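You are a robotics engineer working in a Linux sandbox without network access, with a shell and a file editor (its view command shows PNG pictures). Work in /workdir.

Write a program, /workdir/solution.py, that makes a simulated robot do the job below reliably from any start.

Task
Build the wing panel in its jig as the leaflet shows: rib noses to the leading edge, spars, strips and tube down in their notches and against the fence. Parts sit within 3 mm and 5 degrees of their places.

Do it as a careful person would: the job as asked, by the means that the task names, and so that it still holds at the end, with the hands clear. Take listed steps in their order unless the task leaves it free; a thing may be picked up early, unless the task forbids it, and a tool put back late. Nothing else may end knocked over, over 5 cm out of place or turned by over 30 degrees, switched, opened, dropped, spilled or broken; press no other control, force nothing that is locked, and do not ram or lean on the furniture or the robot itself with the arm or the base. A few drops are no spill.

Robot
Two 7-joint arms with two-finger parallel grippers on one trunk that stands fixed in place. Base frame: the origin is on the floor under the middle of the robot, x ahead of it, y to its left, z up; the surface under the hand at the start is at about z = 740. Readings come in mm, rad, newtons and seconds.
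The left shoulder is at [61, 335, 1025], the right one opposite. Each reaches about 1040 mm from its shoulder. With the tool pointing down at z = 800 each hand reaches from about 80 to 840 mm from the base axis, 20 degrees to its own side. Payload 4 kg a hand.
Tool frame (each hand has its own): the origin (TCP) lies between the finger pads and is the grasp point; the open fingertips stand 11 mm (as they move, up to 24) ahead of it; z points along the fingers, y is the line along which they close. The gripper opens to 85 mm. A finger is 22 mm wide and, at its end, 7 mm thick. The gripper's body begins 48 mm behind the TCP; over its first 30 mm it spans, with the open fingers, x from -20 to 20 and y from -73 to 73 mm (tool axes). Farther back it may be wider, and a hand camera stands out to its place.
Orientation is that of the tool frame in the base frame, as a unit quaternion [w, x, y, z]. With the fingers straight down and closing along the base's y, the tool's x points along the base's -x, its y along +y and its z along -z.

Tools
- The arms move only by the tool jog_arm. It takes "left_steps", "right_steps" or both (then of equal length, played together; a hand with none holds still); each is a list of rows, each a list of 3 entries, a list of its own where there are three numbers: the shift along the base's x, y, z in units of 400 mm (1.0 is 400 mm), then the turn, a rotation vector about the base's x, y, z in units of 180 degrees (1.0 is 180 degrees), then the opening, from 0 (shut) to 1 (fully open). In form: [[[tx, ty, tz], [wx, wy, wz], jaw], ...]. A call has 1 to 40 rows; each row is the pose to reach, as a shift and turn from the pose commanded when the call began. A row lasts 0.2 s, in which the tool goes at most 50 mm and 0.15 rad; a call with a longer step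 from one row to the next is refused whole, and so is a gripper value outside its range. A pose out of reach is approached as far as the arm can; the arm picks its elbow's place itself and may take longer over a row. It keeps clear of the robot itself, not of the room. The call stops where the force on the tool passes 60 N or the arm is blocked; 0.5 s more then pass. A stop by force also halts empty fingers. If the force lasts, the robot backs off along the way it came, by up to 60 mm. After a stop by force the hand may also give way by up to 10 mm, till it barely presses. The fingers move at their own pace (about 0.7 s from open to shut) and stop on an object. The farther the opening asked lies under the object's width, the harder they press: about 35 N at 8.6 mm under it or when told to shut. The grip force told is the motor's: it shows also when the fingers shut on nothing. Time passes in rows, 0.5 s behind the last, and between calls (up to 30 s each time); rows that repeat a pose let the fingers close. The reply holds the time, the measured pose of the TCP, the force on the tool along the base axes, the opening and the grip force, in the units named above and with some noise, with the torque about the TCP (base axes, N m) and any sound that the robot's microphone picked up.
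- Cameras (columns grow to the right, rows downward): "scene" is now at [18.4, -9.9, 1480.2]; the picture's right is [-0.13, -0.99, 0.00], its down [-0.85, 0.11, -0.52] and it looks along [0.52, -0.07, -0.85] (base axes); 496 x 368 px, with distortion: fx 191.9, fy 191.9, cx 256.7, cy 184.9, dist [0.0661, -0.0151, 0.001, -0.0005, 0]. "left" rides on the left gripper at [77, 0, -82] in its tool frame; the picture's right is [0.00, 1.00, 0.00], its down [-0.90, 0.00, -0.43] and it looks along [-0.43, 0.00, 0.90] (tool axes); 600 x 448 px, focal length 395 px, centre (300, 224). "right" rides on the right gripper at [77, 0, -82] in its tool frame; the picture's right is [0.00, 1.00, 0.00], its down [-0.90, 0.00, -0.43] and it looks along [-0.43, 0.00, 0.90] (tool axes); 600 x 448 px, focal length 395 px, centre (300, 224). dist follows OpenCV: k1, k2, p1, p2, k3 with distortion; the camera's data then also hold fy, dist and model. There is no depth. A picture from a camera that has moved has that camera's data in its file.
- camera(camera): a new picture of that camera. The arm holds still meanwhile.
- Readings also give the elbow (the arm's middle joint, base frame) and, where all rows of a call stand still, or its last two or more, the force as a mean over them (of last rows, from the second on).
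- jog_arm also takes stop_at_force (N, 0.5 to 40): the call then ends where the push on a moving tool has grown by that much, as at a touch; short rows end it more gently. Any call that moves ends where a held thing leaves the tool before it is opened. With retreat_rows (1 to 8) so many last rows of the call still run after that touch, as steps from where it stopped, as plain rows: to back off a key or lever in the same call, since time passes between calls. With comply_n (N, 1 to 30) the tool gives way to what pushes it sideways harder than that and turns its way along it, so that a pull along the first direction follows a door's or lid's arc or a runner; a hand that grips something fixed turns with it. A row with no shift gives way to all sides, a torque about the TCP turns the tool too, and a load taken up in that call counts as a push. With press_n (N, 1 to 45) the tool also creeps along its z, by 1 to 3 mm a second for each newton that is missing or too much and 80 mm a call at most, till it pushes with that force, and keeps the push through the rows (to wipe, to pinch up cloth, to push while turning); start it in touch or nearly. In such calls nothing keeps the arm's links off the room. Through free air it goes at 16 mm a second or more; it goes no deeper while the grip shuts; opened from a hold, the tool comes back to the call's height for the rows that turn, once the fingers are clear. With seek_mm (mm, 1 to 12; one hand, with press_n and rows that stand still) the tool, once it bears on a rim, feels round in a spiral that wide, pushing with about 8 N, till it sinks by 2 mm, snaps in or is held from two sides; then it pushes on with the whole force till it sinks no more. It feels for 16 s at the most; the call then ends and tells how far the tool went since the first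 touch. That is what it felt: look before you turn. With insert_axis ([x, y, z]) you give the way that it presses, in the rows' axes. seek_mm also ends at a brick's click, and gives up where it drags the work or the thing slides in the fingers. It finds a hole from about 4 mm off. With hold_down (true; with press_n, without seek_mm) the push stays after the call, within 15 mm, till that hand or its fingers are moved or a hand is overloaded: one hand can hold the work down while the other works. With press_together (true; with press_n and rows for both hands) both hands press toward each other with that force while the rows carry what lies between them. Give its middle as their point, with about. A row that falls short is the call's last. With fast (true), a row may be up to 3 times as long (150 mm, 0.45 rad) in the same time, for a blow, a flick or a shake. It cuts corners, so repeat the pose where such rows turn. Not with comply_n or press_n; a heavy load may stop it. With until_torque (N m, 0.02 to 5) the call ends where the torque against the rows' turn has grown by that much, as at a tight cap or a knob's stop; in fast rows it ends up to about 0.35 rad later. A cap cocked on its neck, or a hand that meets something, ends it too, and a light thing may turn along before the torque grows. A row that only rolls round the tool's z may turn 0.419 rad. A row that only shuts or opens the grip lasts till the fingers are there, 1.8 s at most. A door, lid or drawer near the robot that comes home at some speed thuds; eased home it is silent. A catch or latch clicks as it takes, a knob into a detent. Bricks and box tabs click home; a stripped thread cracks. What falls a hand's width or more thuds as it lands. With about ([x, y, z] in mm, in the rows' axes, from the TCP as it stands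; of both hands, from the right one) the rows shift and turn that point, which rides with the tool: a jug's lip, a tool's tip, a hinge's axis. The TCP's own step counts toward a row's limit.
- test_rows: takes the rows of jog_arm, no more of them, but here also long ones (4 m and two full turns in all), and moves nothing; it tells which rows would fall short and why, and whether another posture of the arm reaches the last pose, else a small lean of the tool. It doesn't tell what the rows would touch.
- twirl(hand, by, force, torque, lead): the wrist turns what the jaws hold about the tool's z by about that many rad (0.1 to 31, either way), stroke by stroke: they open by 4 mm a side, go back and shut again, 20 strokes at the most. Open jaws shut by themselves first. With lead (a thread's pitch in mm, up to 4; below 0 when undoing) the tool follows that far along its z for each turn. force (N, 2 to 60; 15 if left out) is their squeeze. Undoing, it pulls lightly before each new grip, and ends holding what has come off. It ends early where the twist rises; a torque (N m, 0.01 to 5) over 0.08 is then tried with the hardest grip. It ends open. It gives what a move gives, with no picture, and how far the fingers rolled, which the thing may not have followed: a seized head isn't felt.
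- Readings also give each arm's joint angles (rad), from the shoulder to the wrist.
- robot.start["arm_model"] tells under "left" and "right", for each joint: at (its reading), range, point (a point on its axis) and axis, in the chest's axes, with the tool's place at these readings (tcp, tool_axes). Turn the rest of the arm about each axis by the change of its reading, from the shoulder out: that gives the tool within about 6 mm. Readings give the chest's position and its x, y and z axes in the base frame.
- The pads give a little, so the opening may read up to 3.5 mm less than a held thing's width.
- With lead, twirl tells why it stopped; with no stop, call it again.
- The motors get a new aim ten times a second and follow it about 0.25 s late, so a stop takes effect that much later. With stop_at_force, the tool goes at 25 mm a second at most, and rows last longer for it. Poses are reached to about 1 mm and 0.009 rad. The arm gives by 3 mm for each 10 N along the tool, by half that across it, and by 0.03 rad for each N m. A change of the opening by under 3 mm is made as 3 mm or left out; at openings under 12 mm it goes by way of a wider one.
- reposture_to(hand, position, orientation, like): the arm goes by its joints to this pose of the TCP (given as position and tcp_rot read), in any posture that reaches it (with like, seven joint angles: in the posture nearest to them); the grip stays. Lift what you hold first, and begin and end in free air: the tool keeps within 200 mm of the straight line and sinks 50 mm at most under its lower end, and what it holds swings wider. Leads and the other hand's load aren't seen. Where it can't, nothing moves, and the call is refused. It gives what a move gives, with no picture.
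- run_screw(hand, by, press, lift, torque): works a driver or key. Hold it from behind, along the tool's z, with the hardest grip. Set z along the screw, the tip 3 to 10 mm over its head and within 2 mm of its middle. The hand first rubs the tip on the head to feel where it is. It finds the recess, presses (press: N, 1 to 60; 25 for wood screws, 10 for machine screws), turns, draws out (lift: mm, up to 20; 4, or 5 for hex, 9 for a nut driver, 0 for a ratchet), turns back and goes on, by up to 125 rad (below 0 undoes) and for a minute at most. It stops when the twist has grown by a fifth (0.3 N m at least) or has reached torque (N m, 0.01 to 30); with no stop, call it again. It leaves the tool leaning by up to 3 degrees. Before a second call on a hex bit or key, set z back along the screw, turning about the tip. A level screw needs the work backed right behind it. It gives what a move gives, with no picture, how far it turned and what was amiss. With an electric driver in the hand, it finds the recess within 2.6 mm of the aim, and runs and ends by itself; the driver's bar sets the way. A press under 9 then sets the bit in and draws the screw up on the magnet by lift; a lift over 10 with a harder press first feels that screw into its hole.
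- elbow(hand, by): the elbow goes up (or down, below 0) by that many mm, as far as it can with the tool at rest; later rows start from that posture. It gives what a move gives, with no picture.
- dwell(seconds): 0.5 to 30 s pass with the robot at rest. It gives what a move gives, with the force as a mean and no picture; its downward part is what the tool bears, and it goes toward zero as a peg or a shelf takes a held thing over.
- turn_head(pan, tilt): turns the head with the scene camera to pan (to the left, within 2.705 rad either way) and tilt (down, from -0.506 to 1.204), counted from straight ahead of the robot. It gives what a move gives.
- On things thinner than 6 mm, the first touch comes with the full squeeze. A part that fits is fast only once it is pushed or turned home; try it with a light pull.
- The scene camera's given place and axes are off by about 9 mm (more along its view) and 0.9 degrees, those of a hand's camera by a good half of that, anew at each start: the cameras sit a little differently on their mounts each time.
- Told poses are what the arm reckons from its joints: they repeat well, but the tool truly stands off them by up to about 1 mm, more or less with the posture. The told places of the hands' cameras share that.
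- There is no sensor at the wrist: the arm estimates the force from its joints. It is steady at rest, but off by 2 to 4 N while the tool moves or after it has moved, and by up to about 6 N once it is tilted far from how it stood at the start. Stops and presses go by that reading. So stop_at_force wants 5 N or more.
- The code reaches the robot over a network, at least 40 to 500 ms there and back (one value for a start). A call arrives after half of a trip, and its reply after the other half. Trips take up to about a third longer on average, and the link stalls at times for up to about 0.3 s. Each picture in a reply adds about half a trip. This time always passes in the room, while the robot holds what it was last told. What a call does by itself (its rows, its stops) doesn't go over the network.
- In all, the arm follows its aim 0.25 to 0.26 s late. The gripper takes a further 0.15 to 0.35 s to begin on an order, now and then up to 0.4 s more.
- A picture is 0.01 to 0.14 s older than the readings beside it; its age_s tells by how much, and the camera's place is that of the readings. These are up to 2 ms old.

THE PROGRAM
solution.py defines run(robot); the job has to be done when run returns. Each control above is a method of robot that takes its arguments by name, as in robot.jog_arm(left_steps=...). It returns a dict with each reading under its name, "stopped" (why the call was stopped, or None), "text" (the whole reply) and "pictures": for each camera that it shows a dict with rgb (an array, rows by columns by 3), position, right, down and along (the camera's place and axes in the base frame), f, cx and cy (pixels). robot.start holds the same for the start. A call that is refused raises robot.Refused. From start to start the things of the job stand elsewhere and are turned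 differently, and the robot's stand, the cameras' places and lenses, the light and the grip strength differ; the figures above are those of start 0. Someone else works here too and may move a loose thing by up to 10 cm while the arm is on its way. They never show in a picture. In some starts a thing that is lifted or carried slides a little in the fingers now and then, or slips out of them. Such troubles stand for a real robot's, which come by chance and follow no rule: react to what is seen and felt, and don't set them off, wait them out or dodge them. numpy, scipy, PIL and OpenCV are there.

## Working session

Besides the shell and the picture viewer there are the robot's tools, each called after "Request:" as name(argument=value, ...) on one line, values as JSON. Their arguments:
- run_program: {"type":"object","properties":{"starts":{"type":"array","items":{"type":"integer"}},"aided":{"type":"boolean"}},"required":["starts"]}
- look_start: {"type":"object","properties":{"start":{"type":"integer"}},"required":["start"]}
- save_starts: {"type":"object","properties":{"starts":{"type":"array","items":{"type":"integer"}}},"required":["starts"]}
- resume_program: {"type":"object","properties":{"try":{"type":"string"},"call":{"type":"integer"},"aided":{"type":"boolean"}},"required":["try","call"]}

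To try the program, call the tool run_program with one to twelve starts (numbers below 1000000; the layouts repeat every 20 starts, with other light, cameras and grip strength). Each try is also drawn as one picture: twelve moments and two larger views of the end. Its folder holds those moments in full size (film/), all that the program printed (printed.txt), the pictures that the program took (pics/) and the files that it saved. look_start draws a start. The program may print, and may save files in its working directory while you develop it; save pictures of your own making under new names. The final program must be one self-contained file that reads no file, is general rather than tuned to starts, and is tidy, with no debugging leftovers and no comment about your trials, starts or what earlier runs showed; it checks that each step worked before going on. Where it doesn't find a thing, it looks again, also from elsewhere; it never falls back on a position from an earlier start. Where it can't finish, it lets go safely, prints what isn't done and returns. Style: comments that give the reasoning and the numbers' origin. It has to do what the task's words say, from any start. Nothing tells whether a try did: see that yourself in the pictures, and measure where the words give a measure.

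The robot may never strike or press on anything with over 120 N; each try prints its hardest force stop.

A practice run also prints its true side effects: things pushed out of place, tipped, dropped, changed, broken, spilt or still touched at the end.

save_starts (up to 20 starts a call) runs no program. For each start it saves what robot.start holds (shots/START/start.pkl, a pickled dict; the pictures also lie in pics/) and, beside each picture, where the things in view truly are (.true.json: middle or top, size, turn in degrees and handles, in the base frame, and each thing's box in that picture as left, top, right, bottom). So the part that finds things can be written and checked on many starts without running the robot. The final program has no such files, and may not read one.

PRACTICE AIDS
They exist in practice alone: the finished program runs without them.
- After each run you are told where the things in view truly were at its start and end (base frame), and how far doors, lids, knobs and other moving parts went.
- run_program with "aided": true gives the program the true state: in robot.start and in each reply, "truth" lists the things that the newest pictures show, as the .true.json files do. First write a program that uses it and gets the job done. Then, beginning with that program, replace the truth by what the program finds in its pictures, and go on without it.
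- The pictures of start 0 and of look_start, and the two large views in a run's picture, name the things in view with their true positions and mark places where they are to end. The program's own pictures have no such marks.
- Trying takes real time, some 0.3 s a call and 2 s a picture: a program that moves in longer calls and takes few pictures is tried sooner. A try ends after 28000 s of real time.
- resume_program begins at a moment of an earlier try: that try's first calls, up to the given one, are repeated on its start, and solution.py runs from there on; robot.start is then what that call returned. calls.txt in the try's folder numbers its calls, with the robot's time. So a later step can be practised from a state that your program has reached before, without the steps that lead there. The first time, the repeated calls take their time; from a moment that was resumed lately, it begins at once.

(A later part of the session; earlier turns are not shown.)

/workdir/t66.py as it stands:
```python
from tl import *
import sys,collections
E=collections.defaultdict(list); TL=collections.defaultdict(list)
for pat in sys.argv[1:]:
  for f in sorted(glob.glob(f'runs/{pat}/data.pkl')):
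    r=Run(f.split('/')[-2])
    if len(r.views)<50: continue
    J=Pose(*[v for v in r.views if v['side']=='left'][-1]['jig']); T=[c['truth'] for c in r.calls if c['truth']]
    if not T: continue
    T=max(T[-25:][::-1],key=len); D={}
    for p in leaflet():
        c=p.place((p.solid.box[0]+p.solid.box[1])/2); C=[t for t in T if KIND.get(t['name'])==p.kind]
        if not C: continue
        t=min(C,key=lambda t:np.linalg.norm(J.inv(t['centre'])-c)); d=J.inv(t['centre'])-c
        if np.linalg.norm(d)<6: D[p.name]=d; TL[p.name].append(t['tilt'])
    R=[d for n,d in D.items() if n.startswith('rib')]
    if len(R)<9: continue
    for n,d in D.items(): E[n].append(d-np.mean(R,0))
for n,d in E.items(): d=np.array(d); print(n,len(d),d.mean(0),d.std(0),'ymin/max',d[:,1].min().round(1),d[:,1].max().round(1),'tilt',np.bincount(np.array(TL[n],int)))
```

Request:
run_program(starts=[130,131,132,133,134,135,136,137,138,139,141,142], aided=true)

```text
start 130: the program ran to its end; ended at 1317 s after 645 calls; force stops 0; side effects: none; picture: runs/027_start130/film.png
truly, at the start (base frame, mm): plywood rib middle [577.0, -476.0, 769.0], turned -90.0 degrees; plywood rib middle [576.0, -338.0, 769.0], turned -90.0 degrees; plywood rib middle [577.0, -407.0, 769.0], turned -90.0 degrees; balsa rib middle [576.0, -315.0, 769.0], turned -90.0 degrees; balsa rib middle [576.0, -361.0, 769.0], turned -90.0 degrees; balsa rib middle [576.0, -384.0, 769.0], turned -90.0 degrees; balsa rib middle [577.0, -430.0, 769.0], turned -90.0 degrees; balsa rib middle [577.0, -453.0, 769.0], turned -90.0 degrees; balsa rib middle [577.0, -499.0, 769.0], turned -90.0 degrees; trailing edge middle [592.0, 352.0, 756.0], turned -3.0 degrees; leading edge middle [590.0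, 310.0, 759.0], turned -3.0 degrees; carbon strip middle [589.0, 278.0, 755.0], turned -3.0 degrees; spruce spar middle [588.0, 249.0, 756.0], turned -3.0 degrees; carbon strip middle [586.0, 220.0, 755.0], turned -3.0 degrees; spruce spar middle [585.0, 191.0, 756.0], turned -3.0 degrees; brass joiner tube middle [480.0, 31.0, 744.0], turned 46.0 degrees
truly, at the end (base frame, mm): plywood rib middle [656.0, 25.0, 775.0], turned -90.0 degrees; plywood rib middle [656.0, 105.0, 775.0], turned -90.0 degrees; plywood rib middle [656.0, 65.0, 775.0], turned -90.0 degrees; balsa rib middle [656.0, -15.0, 775.0], turned -90.0 degrees; balsa rib middle [657.0, -55.0, 775.0], turned -90.0 degrees; balsa rib middle [657.0, -95.0, 775.0], turned -90.0 degrees; balsa rib middle [657.0, -175.0, 775.0], turned -90.0 degrees; balsa rib middle [657.0, -215.0, 775.0], turned -90.0 degrees; balsa rib middle [657.0, -135.0, 775.0], turned -90.0 degrees; trailing edge middle [568.0, -54.0, 766.0], turned -90.0 degrees; leading edge middle [738.0, -54.0, 769.0], turned -90.0 degrees; carbon strip middle [618.0, -54.0, 778.0], turned -90.0 degrees; spruce spar middle [683.0, -54.0, 785.0], turned -90.0 degrees; carbon strip middle [712.0, -54.0, 782.0], turned -90.0 degrees; spruce spar middle [683.0, -54.0, 766.0], turned -90.0 degrees; brass joiner tube middle [655.0, 61.0, 779.0], turned -90.0 degrees

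start 131: the program ran to its end; ended at 1310 s after 650 calls; force stops 0; side effects: none; picture: runs/027_start131/film.png
truly, at the start (base frame, mm): plywood rib middle [636.0, -436.0, 769.0], turned -66.0 degrees; plywood rib middle [580.0, -310.0, 769.0], turned -66.0 degrees; plywood rib middle [608.0, -373.0, 769.0], turned -66.0 degrees; balsa rib middle [571.0, -289.0, 769.0], turned -66.0 degrees; balsa rib middle [590.0, -331.0, 769.0], turned -66.0 degrees; balsa rib middle [599.0, -352.0, 769.0], turned -66.0 degrees; balsa rib middle [618.0, -394.0, 769.0], turned -66.0 degrees; balsa rib middle [627.0, -415.0, 769.0], turned -66.0 degrees; balsa rib middle [646.0, -457.0, 769.0], turned -66.0 degrees; trailing edge middle [575.0, 405.0, 756.0], turned 0.0 degrees; leading edge middle [575.0, 363.0, 759.0], turned 0.0 degrees; carbon strip middle [575.0, 331.0, 755.0], turned 0.0 degrees; spruce spar middle [574.0, 302.0, 756.0], turned 0.0 degrees; carbon strip middle [574.0, 273.0, 755.0], turned 0.0 degrees; spruce spar middle [574.0, 244.0, 756.0], turned 0.0 degrees; brass joiner tube middle [447.0, -86.0, 744.0], turned 117.0 degrees
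truly, at the end (base frame, mm): plywood rib middle [606.0, 115.0, 775.0], turned -90.0 degrees; plywood rib middle [606.0, 75.0, 775.0], turned -90.0 degrees; plywood rib middle [606.0, 155.0, 775.0], turned -90.0 degrees; balsa rib middle [606.0, 35.0, 775.0], turned -90.0 degrees; balsa rib middle [606.0, -5.0, 775.0], turned -90.0 degrees; balsa rib middle [606.0, -125.0, 775.0], turned -90.0 degrees; balsa rib middle [606.0, -45.0, 775.0], turned -90.0 degrees; balsa rib middle [606.0, -85.0, 775.0], turned -90.0 degrees; balsa rib middle [606.0, -165.0, 775.0], turned -90.0 degrees; trailing edge middle [518.0, -4.0, 766.0], turned -90.0 degrees; leading edge middle [688.0, -4.0, 769.0], turned -90.0 degrees; carbon strip middle [568.0, -4.0, 778.0], turned -90.0 degrees; spruce spar middle [633.0, -4.0, 785.0], turned -90.0 degrees; carbon strip middle [661.0, -4.0, 782.0], turned -90.0 degrees; spruce spar middle [633.0, -4.0, 766.0], turned -90.0 degrees; brass joiner tube middle [605.0, 111.0, 779.0], turned 90.0 degrees

start 132: the program ran to its end; ended at 1311 s after 644 calls; force stops 0; side effects: none; picture: runs/027_start132/film.png
truly, at the start (base frame, mm): plywood rib middle [490.0, -419.0, 769.0], turned -105.0 degrees; plywood rib middle [526.0, -285.0, 769.0], turned -105.0 degrees; plywood rib middle [508.0, -352.0, 769.0], turned -105.0 degrees; balsa rib middle [532.0, -263.0, 769.0], turned -105.0 degrees; balsa rib middle [520.0, -307.0, 769.0], turned -105.0 degrees; balsa rib middle [514.0, -330.0, 769.0], turned -105.0 degrees; balsa rib middle [502.0, -374.0, 769.0], turned -105.0 degrees; balsa rib middle [496.0, -396.0, 769.0], turned -105.0 degrees; balsa rib middle [484.0, -441.0, 769.0], turned -105.0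 degrees; trailing edge middle [439.0, 459.0, 756.0], turned 5.0 degrees; leading edge middle [443.0, 417.0, 759.0], turned 5.0 degrees; carbon strip middle [445.0, 386.0, 755.0], turned 5.0 degrees; spruce spar middle [448.0, 357.0, 756.0], turned 5.0 degrees; carbon strip middle [450.0, 328.0, 755.0], turned 5.0 degrees; spruce spar middle [452.0, 299.0, 756.0], turned 5.0 degrees; brass joiner tube middle [309.0, 139.0, 744.0], turned 35.0 degrees
truly, at the end (base frame, mm): plywood rib middle [506.0, 165.0, 775.0], turned -90.0 degrees; plywood rib middle [506.0, 205.0, 775.0], turned -90.0 degrees; plywood rib middle [506.0, 125.0, 775.0], turned -90.0 degrees; balsa rib middle [506.0, 85.0, 775.0], turned -90.0 degrees; balsa rib middle [506.0, 45.0, 775.0], turned -90.0 degrees; balsa rib middle [506.0, 5.0, 775.0], turned -90.0 degrees; balsa rib middle [506.0, -35.0, 775.0], turned -90.0 degrees; balsa rib middle [506.0, -75.0, 775.0], turned -90.0 degrees; balsa rib middle [506.0, -115.0, 775.0], turned -90.0 degrees; trailing edge middle [418.0, 46.0, 766.0], turned -90.0 degrees; leading edge middle [588.0, 46.0, 769.0], turned -90.0 degrees; carbon strip middle [468.0, 46.0, 778.0], turned -90.0 degrees; spruce spar middle [533.0, 46.0, 785.0], turned -90.0 degrees; carbon strip middle [561.0, 46.0, 782.0], turned -90.0 degrees; spruce spar middle [533.0, 46.0, 766.0], turned -90.0 degrees; brass joiner tube middle [505.0, 161.0, 779.0], turned -90.0 degrees

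start 133: the program ran to its end; ended at 1433 s after 649 calls; force stops 0; side effects: none; picture: runs/027_start133/film.png
truly, at the start (base frame, mm): plywood rib middle [673.0, -364.0, 769.0], turned -86.0 degrees; plywood rib middle [663.0, -226.0, 769.0], turned -86.0 degrees; plywood rib middle [668.0, -295.0, 769.0], turned -86.0 degrees; balsa rib middle [661.0, -203.0, 769.0], turned -86.0 degrees; balsa rib middle [664.0, -249.0, 769.0], turned -86.0 degrees; balsa rib middle [666.0, -272.0, 769.0], turned -86.0 degrees; balsa rib middle [669.0, -318.0, 769.0], turned -86.0 degrees; balsa rib middle [671.0, -341.0, 769.0], turned -86.0 degrees; balsa rib middle [674.0, -387.0, 769.0], turned -86.0 degrees; trailing edge middle [570.0, 437.0, 756.0], turned 5.0 degrees; leading edge middle [573.0, 395.0, 759.0], turned 5.0 degrees; carbon strip middle [576.0, 363.0, 755.0], turned 5.0 degrees; spruce spar middle [579.0, 334.0, 756.0], turned 5.0 degrees; carbon strip middle [581.0, 305.0, 755.0], turned 5.0 degrees; spruce spar middle [584.0, 276.0, 756.0], turned 5.0 degrees; brass joiner tube middle [417.0, 106.0, 744.0], turned -25.0 degrees
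truly, at the end (base frame, mm): plywood rib middle [607.0, 125.0, 775.0], turned -90.0 degrees; plywood rib middle [606.0, 205.0, 775.0], turned -90.0 degrees; plywood rib middle [607.0, 165.0, 775.0], turned -90.0 degrees; balsa rib middle [606.0, 85.0, 775.0], turned -90.0 degrees; balsa rib middle [606.0, -75.0, 775.0], turned -90.0 degrees; balsa rib middle [606.0, 45.0, 775.0], turned -90.0 degrees; balsa rib middle [606.0, -115.0, 775.0], turned -90.0 degrees; balsa rib middle [606.0, 5.0, 775.0], turned -90.0 degrees; balsa rib middle [606.0, -35.0, 775.0], turned -90.0 degrees; trailing edge middle [518.0, 46.0, 766.0], turned -90.0 degrees; leading edge middle [688.0, 44.0, 769.0], turned -90.0 degrees; carbon strip middle [568.0, 46.0, 778.0], turned -90.0 degrees; spruce spar middle [633.0, 42.0, 785.0], turned -90.0 degrees; carbon strip middle [661.0, 46.0, 782.0], turned -90.0 degrees; spruce spar middle [633.0, 46.0, 766.0], turned -90.0 degrees; brass joiner tube middle [605.0, 161.0, 779.0], turned -90.0 degrees

start 134: the program ran to its end; ended at 2127 s after 939 calls; force stops 0; side effects: none; picture: runs/027_start134/film.png
truly, at the start (base frame, mm): plywood rib middle [508.0, -550.0, 769.0], turned -91.0 degrees; plywood rib middle [511.0, -412.0, 769.0], turned -91.0 degrees; plywood rib middle [510.0, -481.0, 769.0], turned -91.0 degrees; balsa rib middle [512.0, -389.0, 769.0], turned -91.0 degrees; balsa rib middle [511.0, -435.0, 769.0], turned -91.0 degrees; balsa rib middle [510.0, -458.0, 769.0], turned -91.0 degrees; balsa rib middle [509.0, -504.0, 769.0], turned -91.0 degrees; balsa rib middle [509.0, -527.0, 769.0], turned -91.0 degrees; balsa rib middle [508.0, -573.0, 769.0], turned -91.0 degrees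; trailing edge middle [453.0, 313.0, 756.0], turned 6.0 degrees; leading edge middle [458.0, 271.0, 759.0], turned 6.0 degrees; carbon strip middle [462.0, 239.0, 755.0], turned 6.0 degrees; spruce spar middle [465.0, 210.0, 756.0], turned 6.0 degrees; carbon strip middle [468.0, 181.0, 755.0], turned 6.0 degrees; spruce spar middle [471.0, 152.0, 756.0], turned 6.0 degrees; brass joiner tube middle [278.0, -14.0, 744.0], turned -98.0 degrees
truly, at the end (base frame, mm): plywood rib middle [506.0, 15.0, 775.0], turned -90.0 degrees; plywood rib middle [506.0, 55.0, 775.0], turned -90.0 degrees; plywood rib middle [506.0, -25.0, 775.0], turned -90.0 degrees; balsa rib middle [506.0, -65.0, 775.0], turned -90.0 degrees; balsa rib middle [506.0, -105.0, 775.0], turned -90.0 degrees; balsa rib middle [506.0, -185.0, 775.0], turned -90.0 degrees; balsa rib middle [506.0, -145.0, 775.0], turned -90.0 degrees; balsa rib middle [506.0, -225.0, 775.0], turned -90.0 degrees; balsa rib middle [506.0, -265.0, 775.0], turned -90.0 degrees; trailing edge middle [418.0, -104.0, 766.0], turned -90.0 degrees; leading edge middle [588.0, -104.0, 769.0], turned -90.0 degrees; carbon strip middle [468.0, -104.0, 778.0], turned -90.0 degrees; spruce spar middle [533.0, -104.0, 785.0], turned -90.0 degrees; carbon strip middle [561.0, -104.0, 782.0], turned -90.0 degrees; spruce spar middle [533.0, -104.0, 766.0], turned -90.0 degrees; brass joiner tube middle [505.0, 11.0, 779.0], turned -90.0 degrees
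wing tip: the fingers shut to 30.3 mm, not 27.4
wing tip: the hands cannot pass it between them

start 135: the program ran to its end; ended at 1531 s after 726 calls; force stops 0; side effects: none; picture: runs/027_start135/film.png
truly, at the start (base frame, mm): plywood rib middle [665.0, -453.0, 769.0], turned -98.0 degrees; plywood rib middle [683.0, -316.0, 769.0], turned -98.0 degrees; plywood rib middle [674.0, -385.0, 769.0], turned -98.0 degrees; balsa rib middle [686.0, -294.0, 769.0], turned -98.0 degrees; balsa rib middle [680.0, -339.0, 769.0], turned -98.0 degrees; balsa rib middle [677.0, -362.0, 769.0], turned -98.0 degrees; balsa rib middle [671.0, -408.0, 769.0], turned -98.0 degrees; balsa rib middle [668.0, -430.0, 769.0], turned -98.0 degrees; balsa rib middle [662.0, -476.0, 769.0], turned -98.0 degrees; trailing edge middle [693.0, 402.0, 756.0], turned 12.0 degrees; leading edge middle [702.0, 361.0, 759.0], turned 12.0 degrees; carbon strip middle [709.0, 330.0, 755.0], turned 12.0 degrees; spruce spar middle [714.0, 301.0, 756.0], turned 12.0 degrees; carbon strip middle [720.0, 273.0, 755.0], turned 12.0 degrees; spruce spar middle [726.0, 244.0, 756.0], turned 12.0 degrees; brass joiner tube middle [476.0, 113.0, 744.0], turned 131.0 degrees
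truly, at the end (base frame, mm): plywood rib middle [656.0, 115.0, 775.0], turned -90.0 degrees; plywood rib middle [656.0, 155.0, 775.0], turned -90.0 degrees; plywood rib middle [656.0, 75.0, 775.0], turned -90.0 degrees; balsa rib middle [656.0, 36.0, 775.0], turned -90.0 degrees; balsa rib middle [656.0, -5.0, 775.0], turned -90.0 degrees; balsa rib middle [656.0, -45.0, 775.0], turned -90.0 degrees; balsa rib middle [656.0, -85.0, 775.0], turned -90.0 degrees; balsa rib middle [656.0, -125.0, 775.0], turned -90.0 degrees; balsa rib middle [656.0, -165.0, 775.0], turned -90.0 degrees; trailing edge middle [568.0, -4.0, 766.0], turned -90.0 degrees; leading edge middle [738.0, -4.0, 769.0], turned -90.0 degrees; carbon strip middle [618.0, -4.0, 778.0], turned -90.0 degrees; spruce spar middle [683.0, -4.0, 785.0], turned -90.0 degrees; carbon strip middle [711.0, -4.0, 782.0], turned -90.0 degrees; spruce spar middle [683.0, -4.0, 766.0], turned -90.0 degrees; brass joiner tube middle [655.0, 111.0, 779.0], turned 90.0 degrees

start 136: the program ran to its end; ended at 1888 s after 866 calls; force stops 0; side effects: none; picture: runs/027_start136/film.png
truly, at the start (base frame, mm): plywood rib middle [642.0, -462.0, 769.0], turned -91.0 degrees; plywood rib middle [645.0, -324.0, 769.0], turned -91.0 degrees; plywood rib middle [643.0, -393.0, 769.0], turned -91.0 degrees; balsa rib middle [645.0, -301.0, 769.0], turned -91.0 degrees; balsa rib middle [644.0, -347.0, 769.0], turned -91.0 degrees; balsa rib middle [644.0, -370.0, 769.0], turned -91.0 degrees; balsa rib middle [643.0, -416.0, 769.0], turned -91.0 degrees; balsa rib middle [642.0, -439.0, 769.0], turned -91.0 degrees; balsa rib middle [642.0, -485.0, 769.0], turned -91.0 degrees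; trailing edge middle [631.0, 427.0, 756.0], turned -3.0 degrees; leading edge middle [629.0, 385.0, 759.0], turned -3.0 degrees; carbon strip middle [627.0, 353.0, 755.0], turned -3.0 degrees; spruce spar middle [625.0, 324.0, 756.0], turned -3.0 degrees; carbon strip middle [624.0, 295.0, 755.0], turned -3.0 degrees; spruce spar middle [622.0, 266.0, 756.0], turned -3.0 degrees; brass joiner tube middle [478.0, 187.0, 744.0], turned -91.0 degrees
truly, at the end (base frame, mm): plywood rib middle [656.0, 115.0, 775.0], turned -90.0 degrees; plywood rib middle [656.0, 155.0, 775.0], turned -90.0 degrees; plywood rib middle [656.0, 75.0, 775.0], turned -90.0 degrees; balsa rib middle [656.0, 35.0, 775.0], turned -90.0 degrees; balsa rib middle [656.0, -5.0, 775.0], turned -90.0 degrees; balsa rib middle [656.0, -85.0, 775.0], turned -90.0 degrees; balsa rib middle [656.0, -45.0, 775.0], turned -90.0 degrees; balsa rib middle [656.0, -124.0, 775.0], turned -90.0 degrees; balsa rib middle [656.0, -165.0, 775.0], turned -90.0 degrees; trailing edge middle [568.0, -4.0, 766.0], turned -90.0 degrees; leading edge middle [738.0, -4.0, 769.0], turned -90.0 degrees; carbon strip middle [618.0, -4.0, 778.0], turned -90.0 degrees; spruce spar middle [683.0, -4.0, 785.0], turned -90.0 degrees; carbon strip middle [711.0, -4.0, 782.0], turned -90.0 degrees; spruce spar middle [683.0, -4.0, 766.0], turned -90.0 degrees; brass joiner tube middle [655.0, 111.0, 779.0], turned -90.0 degrees
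wing tip: the fingers shut to 14.5 mm, not 12.0
wing tip: it slipped out of the fingers

start 137: the program ran to its end; ended at 1298 s after 643 calls; force stops 0; side effects: none; picture: runs/027_start137/film.png
truly, at the start (base frame, mm): plywood rib middle [627.0, -377.0, 769.0], turned -85.0 degrees; plywood rib middle [614.0, -240.0, 769.0], turned -85.0 degrees; plywood rib middle [621.0, -308.0, 769.0], turned -85.0 degrees; balsa rib middle [612.0, -217.0, 769.0], turned -85.0 degrees; balsa rib middle [616.0, -262.0, 769.0], turned -85.0 degrees; balsa rib middle [618.0, -285.0, 769.0], turned -85.0 degrees; balsa rib middle [623.0, -331.0, 769.0], turned -85.0 degrees; balsa rib middle [625.0, -354.0, 769.0], turned -85.0 degrees; balsa rib middle [629.0, -400.0, 769.0], turned -85.0 degrees; trailing edge middle [512.0, 427.0, 756.0], turned 1.0 degrees; leading edge middle [513.0, 385.0, 759.0], turned 1.0 degrees; carbon strip middle [514.0, 353.0, 755.0], turned 1.0 degrees; spruce spar middle [515.0, 324.0, 756.0], turned 1.0 degrees; carbon strip middle [516.0, 295.0, 755.0], turned 1.0 degrees; spruce spar middle [516.0, 266.0, 756.0], turned 1.0 degrees; brass joiner tube middle [366.0, 89.0, 744.0], turned 44.0 degrees
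truly, at the end (base frame, mm): plywood rib middle [556.0, 165.0, 775.0], turned -90.0 degrees; plywood rib middle [556.0, 205.0, 775.0], turned -90.0 degrees; plywood rib middle [556.0, 125.0, 775.0], turned -90.0 degrees; balsa rib middle [556.0, 85.0, 775.0], turned -90.0 degrees; balsa rib middle [556.0, -35.0, 775.0], turned -90.0 degrees; balsa rib middle [556.0, 5.0, 775.0], turned -90.0 degrees; balsa rib middle [556.0, -115.0, 775.0], turned -90.0 degrees; balsa rib middle [556.0, 46.0, 775.0], turned -90.0 degrees; balsa rib middle [556.0, -75.0, 775.0], turned -90.0 degrees; trailing edge middle [468.0, 46.0, 766.0], turned -90.0 degrees; leading edge middle [638.0, 46.0, 769.0], turned -90.0 degrees; carbon strip middle [518.0, 46.0, 778.0], turned -90.0 degrees; spruce spar middle [583.0, 46.0, 785.0], turned -90.0 degrees; carbon strip middle [611.0, 46.0, 782.0], turned -90.0 degrees; spruce spar middle [583.0, 46.0, 766.0], turned -90.0 degrees; brass joiner tube middle [556.0, 161.0, 779.0], turned -90.0 degrees

start 138: the program ran to its end; ended at 1736 s after 716 calls; force stops 0; side effects: none; picture: runs/027_start138/film.png
truly, at the start (base frame, mm): plywood rib middle [658.0, -380.0, 769.0], turned -104.0 degrees; plywood rib middle [691.0, -246.0, 769.0], turned -104.0 degrees; plywood rib middle [674.0, -313.0, 769.0], turned -104.0 degrees; balsa rib middle [696.0, -224.0, 769.0], turned -104.0 degrees; balsa rib middle [685.0, -268.0, 769.0], turned -104.0 degrees; balsa rib middle [680.0, -291.0, 769.0], turned -104.0 degrees; balsa rib middle [669.0, -335.0, 769.0], turned -104.0 degrees; balsa rib middle [663.0, -358.0, 769.0], turned -104.0 degrees; balsa rib middle [652.0, -402.0, 769.0], turned -104.0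 degrees; trailing edge middle [698.0, 436.0, 756.0], turned -5.0 degrees; leading edge middle [695.0, 395.0, 759.0], turned -5.0 degrees; carbon strip middle [692.0, 363.0, 755.0], turned -5.0 degrees; spruce spar middle [689.0, 334.0, 756.0], turned -5.0 degrees; carbon strip middle [687.0, 305.0, 755.0], turned -5.0 degrees; spruce spar middle [684.0, 276.0, 756.0], turned -5.0 degrees; brass joiner tube middle [468.0, 94.0, 744.0], turned -111.0 degrees
truly, at the end (base frame, mm): plywood rib middle [656.0, 125.0, 775.0], turned -90.0 degrees; plywood rib middle [656.0, 205.0, 775.0], turned -90.0 degrees; plywood rib middle [656.0, 165.0, 775.0], turned -90.0 degrees; balsa rib middle [656.0, 85.0, 775.0], turned -90.0 degrees; balsa rib middle [656.0, 45.0, 775.0], turned -90.0 degrees; balsa rib middle [656.0, 5.0, 775.0], turned -90.0 degrees; balsa rib middle [656.0, -35.0, 775.0], turned -90.0 degrees; balsa rib middle [656.0, -75.0, 775.0], turned -90.0 degrees; balsa rib middle [656.0, -115.0, 775.0], turned -90.0 degrees; trailing edge middle [568.0, 46.0, 766.0], turned -90.0 degrees; leading edge middle [738.0, 46.0, 769.0], turned -90.0 degrees; carbon strip middle [618.0, 46.0, 778.0], turned -90.0 degrees; spruce spar middle [684.0, 46.0, 785.0], turned -90.0 degrees; carbon strip middle [712.0, 46.0, 782.0], turned -90.0 degrees; spruce spar middle [683.0, 44.0, 766.0], turned -90.0 degrees; brass joiner tube middle [655.0, 161.0, 779.0], turned 90.0 degrees
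lower spar: it slipped out of the fingers
lower spar: it slipped out of the fingers
wing tip: it slipped out of the fingers

start 139: the program ran to its end; ended at 1649 s after 730 calls; force stops 0; side effects: none; picture: runs/027_start139/film.png
truly, at the start (base frame, mm): plywood rib middle [594.0, -464.0, 769.0], turned -80.0 degrees; plywood rib middle [570.0, -329.0, 769.0], turned -80.0 degrees; plywood rib middle [582.0, -397.0, 769.0], turned -80.0 degrees; balsa rib middle [565.0, -306.0, 769.0], turned -80.0 degrees; balsa rib middle [574.0, -351.0, 769.0], turned -80.0 degrees; balsa rib middle [578.0, -374.0, 769.0], turned -80.0 degrees; balsa rib middle [586.0, -419.0, 769.0], turned -80.0 degrees; balsa rib middle [590.0, -442.0, 769.0], turned -80.0 degrees; balsa rib middle [598.0, -487.0, 769.0], turned -80.0 degrees; trailing edge middle [614.0, 347.0, 756.0], turned -13.0 degrees; leading edge middle [605.0, 306.0, 759.0], turned -13.0 degrees; carbon strip middle [598.0, 275.0, 755.0], turned -13.0 degrees; spruce spar middle [591.0, 247.0, 756.0], turned -13.0 degrees; carbon strip middle [585.0, 219.0, 755.0], turned -13.0 degrees; spruce spar middle [579.0, 190.0, 756.0], turned -13.0 degrees; brass joiner tube middle [465.0, 30.0, 744.0], turned -77.0 degrees
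truly, at the end (base frame, mm): plywood rib middle [657.0, 25.0, 775.0], turned -90.0 degrees; plywood rib middle [657.0, 105.0, 775.0], turned -90.0 degrees; plywood rib middle [657.0, 66.0, 775.0], turned -90.0 degrees; balsa rib middle [657.0, -15.0, 775.0], turned -90.0 degrees; balsa rib middle [657.0, -55.0, 775.0], turned -90.0 degrees; balsa rib middle [657.0, -175.0, 776.0], turned -90.0 degrees; balsa rib middle [657.0, -95.0, 775.0], turned -90.0 degrees; balsa rib middle [657.0, -134.0, 775.0], turned -90.0 degrees; balsa rib middle [656.0, -215.0, 776.0], turned -90.0 degrees; trailing edge middle [568.0, -54.0, 766.0], turned -90.0 degrees; leading edge middle [738.0, -54.0, 769.0], turned -90.0 degrees; carbon strip middle [619.0, -54.0, 778.0], turned -90.0 degrees; spruce spar middle [684.0, -54.0, 785.0], turned -90.0 degrees; carbon strip middle [711.0, -54.0, 782.0], turned -90.0 degrees; spruce spar middle [683.0, -54.0, 766.0], turned -90.0 degrees; brass joiner tube middle [656.0, 61.0, 779.0], turned -90.0 degrees
rib 8: it slipped out of the fingers
wing tip: it no longer lies where it was

start 141: the program ran to its end; ended at 1667 s after 824 calls; force stops 0; side effects: none; picture: runs/027_start141/film.png
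truly, at the start (base frame, mm): plywood rib middle [381.0, -456.0, 769.0], turned -92.0 degrees; plywood rib middle [385.0, -318.0, 769.0], turned -92.0 degrees; plywood rib middle [383.0, -387.0, 769.0], turned -92.0 degrees; balsa rib middle [386.0, -295.0, 769.0], turned -92.0 degrees; balsa rib middle [384.0, -341.0, 769.0], turned -92.0 degrees; balsa rib middle [384.0, -364.0, 769.0], turned -92.0 degrees; balsa rib middle [382.0, -410.0, 769.0], turned -92.0 degrees; balsa rib middle [381.0, -433.0, 769.0], turned -92.0 degrees; balsa rib middle [380.0, -479.0, 769.0], turned -92.0 degrees; trailing edge middle [447.0, 368.0, 756.0], turned -5.0 degrees; leading edge middle [443.0, 326.0, 759.0], turned -5.0 degrees; carbon strip middle [441.0, 294.0, 755.0], turned -5.0 degrees; spruce spar middle [438.0, 266.0, 756.0], turned -5.0 degrees; carbon strip middle [436.0, 237.0, 755.0], turned -5.0 degrees; spruce spar middle [433.0, 208.0, 756.0], turned -5.0 degrees; brass joiner tube middle [318.0, 89.0, 744.0], turned 133.0 degrees
truly, at the end (base frame, mm): plywood rib middle [506.0, 65.0, 775.0], turned -90.0 degrees; plywood rib middle [506.0, 25.0, 775.0], turned -90.0 degrees; plywood rib middle [506.0, 105.0, 775.0], turned -90.0 degrees; balsa rib middle [506.0, -15.0, 775.0], turned -90.0 degrees; balsa rib middle [506.0, -95.0, 775.0], turned -90.0 degrees; balsa rib middle [506.0, -175.0, 775.0], turned -90.0 degrees; balsa rib middle [506.0, -55.0, 775.0], turned -90.0 degrees; balsa rib middle [506.0, -135.0, 775.0], turned -90.0 degrees; balsa rib middle [506.0, -215.0, 775.0], turned -90.0 degrees; trailing edge middle [418.0, -54.0, 766.0], turned -90.0 degrees; leading edge middle [587.0, -54.0, 769.0], turned -90.0 degrees; carbon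 strip middle [468.0, -54.0, 778.0], turned -90.0 degrees; spruce spar middle [533.0, -54.0, 785.0], turned -90.0 degrees; carbon strip middle [562.0, -54.0, 782.0], turned -90.0 degrees; spruce spar middle [533.0, -54.0, 766.0], turned -90.0 degrees; brass joiner tube middle [505.0, 61.0, 779.0], turned 90.0 degrees
rib 1: the rib that it holds is of the other wood
rib 2: the rib that it holds is of the other wood

start 142: the program ran to its end; ended at 1542 s after 781 calls; force stops 0; side effects: none; picture: runs/027_start142/film.png
truly, at the start (base frame, mm): plywood rib middle [543.0, -302.0, 769.0], turned -90.0 degrees; plywood rib middle [542.0, -164.0, 769.0], turned -90.0 degrees; plywood rib middle [542.0, -233.0, 769.0], turned -90.0 degrees; balsa rib middle [542.0, -141.0, 769.0], turned -90.0 degrees; balsa rib middle [542.0, -187.0, 769.0], turned -90.0 degrees; balsa rib middle [542.0, -210.0, 769.0], turned -90.0 degrees; balsa rib middle [542.0, -256.0, 769.0], turned -90.0 degrees; balsa rib middle [543.0, -279.0, 769.0], turned -90.0 degrees; balsa rib middle [543.0, -325.0, 769.0], turned -90.0 degrees; trailing edge middle [593.0, 482.0, 756.0], turned -2.0 degrees; leading edge middle [565.0, 432.0, 759.0], turned 178.0 degrees; carbon strip middle [590.0, 408.0, 755.0], turned -2.0 degrees; spruce spar middle [589.0, 379.0, 756.0], turned -2.0 degrees; carbon strip middle [587.0, 350.0, 755.0], turned -2.0 degrees; spruce spar middle [586.0, 321.0, 756.0], turned -2.0 degrees; brass joiner tube middle [408.0, 120.0, 744.0], turned -113.0 degrees
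truly, at the end (base frame, mm): plywood rib middle [606.0, 175.0, 775.0], turned -90.0 degrees; plywood rib middle [606.0, 255.0, 775.0], turned -90.0 degrees; plywood rib middle [606.0, 215.0, 775.0], turned -90.0 degrees; balsa rib middle [606.0, 136.0, 775.0], turned -90.0 degrees; balsa rib middle [607.0, 95.0, 775.0], turned -90.0 degrees; balsa rib middle [607.0, 55.0, 775.0], turned -90.0 degrees; balsa rib middle [607.0, 15.0, 775.0], turned -90.0 degrees; balsa rib middle [607.0, -25.0, 775.0], turned -90.0 degrees; balsa rib middle [607.0, -65.0, 775.0], turned -90.0 degrees; trailing edge middle [518.0, 96.0, 766.0], turned -90.0 degrees; leading edge middle [689.0, 96.0, 769.0], turned -90.0 degrees; carbon strip middle [569.0, 96.0, 778.0], turned -90.0 degrees; spruce spar middle [634.0, 96.0, 785.0], turned -90.0 degrees; carbon strip middle [662.0, 96.0, 782.0], turned -90.0 degrees; spruce spar middle [633.0, 96.0, 766.0], turned -90.0 degrees; brass joiner tube middle [605.0, 211.0, 779.0], turned 90.0 degrees
rib 7: it slipped out of the fingers
trailing edge: it slipped out of the fingers
```

```bash
cd /workdir && python ev.py 'runs/027*' ; python t66.py 'runs/027*'; cat src/g_build.py | sed -n 1,330p
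```

```text
# ---------------------------------------------------------------------------------------------
# The job.
# ---------------------------------------------------------------------------------------------
ATTEMPTS = 8
FIXTURES = [(Pose(), block(*box)) for box in JIG_BOXES[:3]]


class Load:
    """A part in a hand: the grip, its pose in the tool's frame, and the pose it was taken from."""

    def __init__(self, arm, part, grip, held, origin):
        self.arm, self.part, self.grip, self.held, self.origin = arm, part, grip, held, origin

    @property
    def pose(self):
        return self.arm.pose @ self.held

    @property
    def ready(self):
        return self.grip.final and self.arm.side == self.part.stock.side

    def raise_to(self, height):
        """Straight up till its lowest corner is that high; slowly while it may be in a slot."""
        rise = height - (self.arm.aim @ self.held)(self.part.solid.corners)[:, 2].min()
        if rise > 1:
            self.arm.move(self.arm.aim.shifted((0, 0, min(rise, 15))), pace=5)
        if rise > 16:
            self.arm.move(self.arm.aim.shifted((0, 0, rise - 15)))

    def steady(self, clarity):
        """The pads hold each part on the same line, but the camera sees that line up to 2 mm and
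        0.3 degrees off. One sighting may err as much; the mean of the clear ones does not."""
        at, arm = self.held @ Pose(self.grip.point), self.arm
        x, y, z = at.R[:, self.part.solid.long] * np.sign(at.R[0, self.part.solid.long])
        arm.sightings.append((at.p[1], y))
        arm.weights.append(clarity ** 4)
        offset, skew = np.average(arm.sightings, 0, arm.weights)
        swerve = Rotation.align_vectors([(x, skew, z)], [(x, y, z)])[0].as_matrix()
        self.held = Pose((at.p[0], offset, at.p[2]), swerve @ at.R) @ Pose(-self.grip.point)

    def release(self):
        up, self.arm.load = self.pose.R @ self.grip.up, None
        self.arm.grip(self.grip.width + 5)
        self.arm.move(self.arm.aim.shifted(16 * up), pace=4)


class Builder:
    def __init__(self, robot):
        self.robot = robot
        self.arms = {side: Arm(robot, side) for side in ("left", "right")}
        self.parts, self.placed = leaflet(), []
        # Each arm's errors change a little with its posture: the jig as last seen from close by.
        self.local = {side: Pose() for side in self.arms}
        self.skews = []     # side views so far: the camera's told pose, and how far that was off
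        self.before = {}    # each arm's survey of the table as it was at the start
        self.tried = []     # for the present step: which hand has missed which point,
        self.failed = []    # the finds that could not be picked up,
        self.shoved = False     # and whether one has been pushed to where there is more room

    def other(self, arm):
        return self.arms["left" if arm.side == "right" else "right"]

    def park(self, arm):
        if np.linalg.norm(arm.aim.p - arm.home.p) > 20:
            arm.swing(arm.home)

    # -- Getting ready --------------------------------------------------------------------------

    def find_jig(self):
        """The jig's rough pose in the base frame, from the head's camera."""
        for pan in (None, 0.0, 0.4, -0.4):
            if pan is not None:
                self.robot.turn_head(pan=pan, tilt=0.95)
            picture = self.robot.camera(camera="scene")["pictures"]["scene"]
            jig, score = spot_jig(View(picture), (550, 0, TABLE_GUESS + BOARD), (350, 550))
            if score > 0.6:
                return jig
        raise Trouble("the jig is not to be seen")

    def calibrate(self, arm):
        """Finds the camera's true mount and the jig's true pose, from all round."""
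        views = []
        for attempt in range(3):
            # Heading, and how far the camera stands along it and above the plan.
            for yaw, ahead, up in ((180, 50, 255), (-90, -125, 190), (180, -105, 195), (90, 80, 235)):
                yaw *= arm.sign
                target = np.array([-10.0, (60 - 50 * attempt) * arm.sign, 0])
                views.append(arm.look_at(target, turn("z", yaw) @ (ahead, 0, up), yaw))
            try:
                arm.mount, jig, misfit = calibrate(views)
            except Trouble:
                continue
            if misfit < 1.5:
                arm.jig = arm.jig @ jig
                return
        raise Trouble(f"the {arm.side} camera's pictures of the jig do not agree")

    def survey(self, arm):
        """Three pictures of the arm's half of the table, always from the same places."""
        return [arm.look_at(np.array([-50.0, 150 * arm.sign, 0]), np.array([x, y * arm.sign, z]))
                for x, y, z in ((-250, 0, 420), (-30, 170, 450), (-50, -130, 440))]

    def prepare(self):
        for arm in self.arms.values():
            arm.swing(arm.home)
        jig = self.find_jig()
        for arm in self.arms.values():
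            arm.jig = jig
            self.calibrate(arm)
            self.before[arm.side] = self.survey(arm)
            self.park(arm)

    # -- Finding a part -------------------------------------------------------------------------

    def look_across(self, arm, part, pose, offset):
        """A picture with the part lying from left to right in it, from the offset (ahead, to the
        left and up, as the camera faces)."""
        yaw = min((part.heading(pose) + way for way in (90, -90)),
                  key=lambda yaw: abs(arm.twist(Pose(pose.p, hand_axes(yaw)))[0]))
        return arm.look_at(pose(part.solid.spine.p), turn("z", yaw) @ offset, yaw,
                           pose(part.solid.corners))

    def examine(self, arm, part, rough):
        """The exact pose, from a close look, and how clearly it shows (0 to 2)."""
        view = self.look_across(arm, part, rough, (-110, 0, 235))
        fits = []
        for about in (0, 180) if part.keyed and part.kind != "tip" else (0,):
            # A rib that was jolted stays leaning in its slot.
            for lean in (0, -12, 12) if part.rib else (0,):
                pose = rough @ Pose(R=turn("z", about) @ turn("x", lean))
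                doubt = part.doubt(along=0 if part.stick else 16, across=7, yaw=3.5)
                pose, clear = fit_solid([view], part.solid, pose, doubt)
                if part.stick:
                    pose, clear = fit_solid([view], part.solid, find_ends(view, part.solid, pose),
                                            part.doubt(along=3, across=2, yaw=0.5))
                # Without its ends, the tube could be a stretch of any stick.
                endless = part.kind == "tube" and clear[1] < 0.5
                fits.append((pose, clear.sum() - 0.15 * (lean != 0) - endless))
        pose, score = max(fits, key=lambda fit: fit[1])
        suits = colour_share(view, part.kind, pose) > 0.2 and not wrong_wood(view, part.kind, pose)
        return pose, score * suits

    def locate(self, arm, part):
        """Yields (certainty, pose) for parts of that kind in the stock. It looks from one place
        after another, at last for parts in any turn. A true part shows at 1 or more and other
        things at 0.8 at the most; poor light lowers both."""
        stock = part.stock
        count = sum(other.kind == part.kind and other not in self.placed for other in self.parts)
        self.park(self.other(arm))
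        for n, shift in enumerate([(0, 0), (0, 130), (0, -130), (-110, 0), (110, 0)]):
            view = arm.look_at(stock.middle + (*shift, 0), np.array([-90.0, 0, 480]))
            angles = stock.angles if n < 3 else np.arange(0, 180 * (1 + (part.kind == "tip")), 1.5)
            found = spot(view, part.kind, stock.middle, stock.half, angles, max(count, 3))
            # Of those that show well, the one nearest to the jig need not pass over the others.
            well = sum(score > 0.75 * found[0][0] for score, _ in found[:count])
            found[:well] = sorted(found[:well], key=lambda find: abs(find[1].p[1]))
            for score, rough in found[:3]:
                if score > 0.2:
                    pose, score = self.examine(arm, part, rough)
                    if score > 0.7:
                        yield score + 0.08, pose

    def inspect(self, arm, part, rough, known, points):
        """Looks from four sides at what may be a fallen part. Yields (certainty, pose) if it is."""
        solid, distance = part.solid, 290 if part.stick else 240
        self.park(self.other(arm))
        views = [self.look_across(arm, part, rough, distance * np.array(way)) for way in
                 ((-0.5, 0, 0.87), (-0.1, 0.4, 0.91), (0.35, 0, 0.94), (-0.1, -0.4, 0.91))]
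        score, pose = refine_stray([Clues(view, part.kind, known) for view in views], solid, rough)
        if score < 0.33 or not distinct([(score, pose)], solid, points):
            return
        starts = [pose]
        if part.stick:
            # Its outline says little about a stick's roll, but it nearly always lies on a face.
            spine = pose @ solid.spine
            yaw, pitch, _ = Rotation.from_matrix(spine.R).as_euler("ZYX", degrees=True)
            flat = Pose(spine.p, turn("ZY", (yaw, pitch))) @ solid.spine.inv
            starts += [flat @ variant for variant in part.variants[:8 if part.keyed else 1]]
        fits = [fit_solid(views, solid, start, part.doubt(4, 3, 4, 8, 1, 1), solid.spine.p, known)
                for start in starts]
        # An edge of the rack or the board looks like a part's long side, but has no ends or notches.
        pose, clear = max(fits, key=lambda fit: fit[1].prod() - 0.03 * (fit is fits[0]))
        yield 2 * np.sqrt(clear.prod()), pose

    def hunt(self, arm, part, near):
        """Yields (certainty, pose) for parts of that kind that may lie anyhow: it looks for what is
        new on the arm's half of the table. The part was last at the pose near."""
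        known = self.obstacles()
        points = np.concatenate([at(thing.points) for at, thing in known])
        self.park(self.other(arm))
        survey = [Clues(view, part.kind, known, before)
                  for view, before in zip(self.survey(arm), self.before[arm.side])]
        # What has fallen lies near where it fell.
        found = sorted(((score - 0.0005 * np.linalg.norm(pose.p - near.p), pose)
                        for score, pose in find_strays(survey, part.solid, points) if score > 0.25),
                       key=lambda find: -find[0])
        for _, pose in found[:3]:
            beyond = arm.jig(pose.p)[1] * arm.sign < -100
            with suppress(Trouble):
                yield from self.inspect(self.other(arm) if beyond else arm, part, pose, known, points)

    def find(self, part, near):
        """The part's pose: the first find whose certainty is over 1, or else the best. near is where
        it was last, if it has been touched or has fallen. A find that could not be picked up before
        comes after the others."""
        arm = self.arms[part.stock.side]
        searches = [self.locate(arm, part), self.hunt(arm, part, near or part.place),
                    self.hunt(self.other(arm), part, near or part.place)]
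        if near and not part.in_stock(near):
            searches.insert(1, searches.pop(0))
        finds = []
        for certainty, pose in chain(*searches):
            certainty *= 0.7 ** sum(part.solid.meets(pose, old) for old in self.failed)
            if certainty > 1:
                return pose
            finds.append((certainty, pose))
        if not finds:
            raise Trouble("it is not to be found")
        return max(finds, key=lambda find: find[0])[1]

    # -- Taking it ------------------------------------------------------------------------------

    def free(self, tool, opening):
        """Whether the hand at this pose is clear of the table, the jig and what is built."""
        points, (low, high) = tool(hand_points(opening)), BOARD_BOX
        if points[:, 2].min() < -BOARD or inside(points, JIG_BOXES + [((*low, -20), (*high, 0))]):
            return False
        return not any(inside(tool.inv(done.place(done.solid.points)), hand_boxes(opening))
                       for done in self.placed)

    def fits_place(self, part, grip):
        """Whether the part's own arm can put it in with this grip."""
        arm = self.arms[part.stock.side]
        return grip.final and arm.works_at(part.place @ grip.tool)

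    def choose_grip(self, part, pose):
        """The arm, the part's pose (one that is alike from several sides may count any way round)
        and the grip: as upright as reach and neighbours allow, and where it has not failed."""
        options = []
        for turned in (pose @ same for same in part.symmetries):
            for side in (0, 90, -90, 180):
                _, across, up = ((turned @ part.solid.spine).R @ turn("x", side))[2]
                if up < 0.55:
                    continue
                # The hand follows a roll by up to 25 degrees; the pads square up the rest.
                roll = np.degrees(np.arctan2(across, up))
                roll = -(roll - np.clip(roll, -25, 25))
                for n, spot_ in enumerate([*part.spots, *part.holds] if side == 0 else part.holds):
                    grip = Grip(part, spot_, side)
                    # Where it is narrow, there is the most room beside it.
                    cost = 12 * n + 2 * abs(roll) + 8 * grip.width + 100 * (not grip.final)
                    cost += 60 * sum(np.linalg.norm(turned(grip.point) - old) < 12
                                     for _, old in self.tried)
                    # A leaning finger stands on its corner, and its pad misses a flat rib's edge.
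                    options += [(cost + abs(lean) * (15 if grip.flat else 1) + hand / 9, turned,
                                 (spot_, side, hand, lean, roll))
                                for hand in (0, 180) for lean in range(-44, 45, 2)]
        own = self.arms[part.stock.side]
        # The other hand has to pass it on, but a part on its side has to be passed on anyway.
        options = [(cost + (0 if arm is own else 150 if how[1] == 0 else -30)
                    + 15 * sum(arm is old for old, _ in self.tried), arm, turned, how)
                   for cost, turned, how in options for arm in self.arms.values()]
        for _, arm, turned, how in sorted(options, key=lambda option: option[0]):
            grip = Grip(part, *how)
            if (arm.works_at(turned @ grip.tool)
                    and (arm is not own or not grip.final or self.fits_place(part, grip))
                    and self.free(turned @ grip.tool.shifted(grip.spare * grip.up), grip.opening - 4)):
                return arm, turned, grip
        raise Trouble("the fingers cannot get at it")

    def last_look(self, arm, part, pose, grip):
        """From over the grip, where the part really is, and how clearly it shows there."""
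        arm.settle(pose @ grip.over)
        view = arm.look()
        doubt = part.doubt(along=0 if part.stick else 3, across=5, yaw=1.5, side=grip.side)
        fits = [fit_solid([view], part.solid, pose, doubt, grip.point)]
        # The leading edge's round side shows best from straight above.
        if part.kind == "leading" and grip.side == 0:
            fits.append(fit_solid([view], part.solid, fits[0][0] @ part.variants[1], doubt))
            if fits[1][1][0] > max(fits[0][1][0] + 0.1, 0.5):
                del fits[0]
        return fits[0][0], fits[0][1][0]

    def clasp(self, arm, part, pose, grip):
        """Goes from over the grip onto the part and shuts the fingers on it. Returns the load, or
        None if something is in the way or a flat rib has escaped them."""
        arm.settle(pose @ grip.over, 0.5)
        goal = pose @ grip.tool
        up = pose.R @ grip.up
        if arm.go(goal, pace=5, stop=8):
            if (arm.pose.p - goal.p) @ up > grip.spare:
                return arm.move(pose @ grip.over, pace=5)
            # The pads catch an edge of 3 mm only while the fingers bear on what it lies on.
            if grip.flat:
                arm.go(arm.aim.shifted(-2 * up))
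        arm.grip(0)
        if part.rib and not grip.flat and arm.width > 5:
            # Two ribs: this one is out of its slot and leans on the other. It stands the taller.
            arm.grip(grip.opening)
            arm.move(goal.shifted(0.85 * grip.spare * up))
            arm.grip(0)
        # The opening reads true to 0.3 mm. A stick is wider across its corners; a tapering part's
        # width depends on just where it is held.
        under = 1.5 if part.stick else min(2.5, grip.width / 2)
        over = 0.9 if part.stick else 1.6 if part.rib else 2.4
        if not -under < arm.width - grip.width < over:
            if not grip.flat:
                raise Trouble(f"the fingers shut to {arm.width:.1f} mm, not {grip.width:.1f}")
            arm.grip(grip.opening)
            return arm.move(pose @ grip.over, pace=5)
        # The pads have centred the part and turned it parallel to themselves.
        held = arm.pose.inv @ pose @ Pose(grip.point)
        across = held.R @ part.solid.spine.R @ turn("x", grip.side)[:, 1]
        square_up = Rotation.align_vectors([(0, np.sign(across[1]), 0)], [across])[0].as_matrix()
        held = Pose(held.p * (1, 0, 1), square_up @ held.R) @ Pose(-grip.point)
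        arm.load = Load(arm, part, grip, held, pose)
        return arm.load

    def shove(self, arm, pose, grip):
        """Pushes a flat rib lengthwise, so that its tail stands out beyond the ribs beside it. The
        shut fingers come down 4 mm ahead of its nose, which overhangs the comb by 23 mm. They keep
        18 mm from its straight edge, the side on which a neighbour crowds the tail."""
        self.shoved = True
        ahead = pose @ Pose(((90, 0, 18) - grip.point) * (1, 0, 1))
        arm.fly(ahead @ grip.over, jaw=0)
        arm.go(ahead @ grip.tool, pace=5, stop=8)
        if (arm.pose.p - (ahead @ grip.tool).p)[2] < grip.spare:
            arm.go(arm.aim.shifted(-27 * pose.R[:, 0]), pace=3, stop=8)
```

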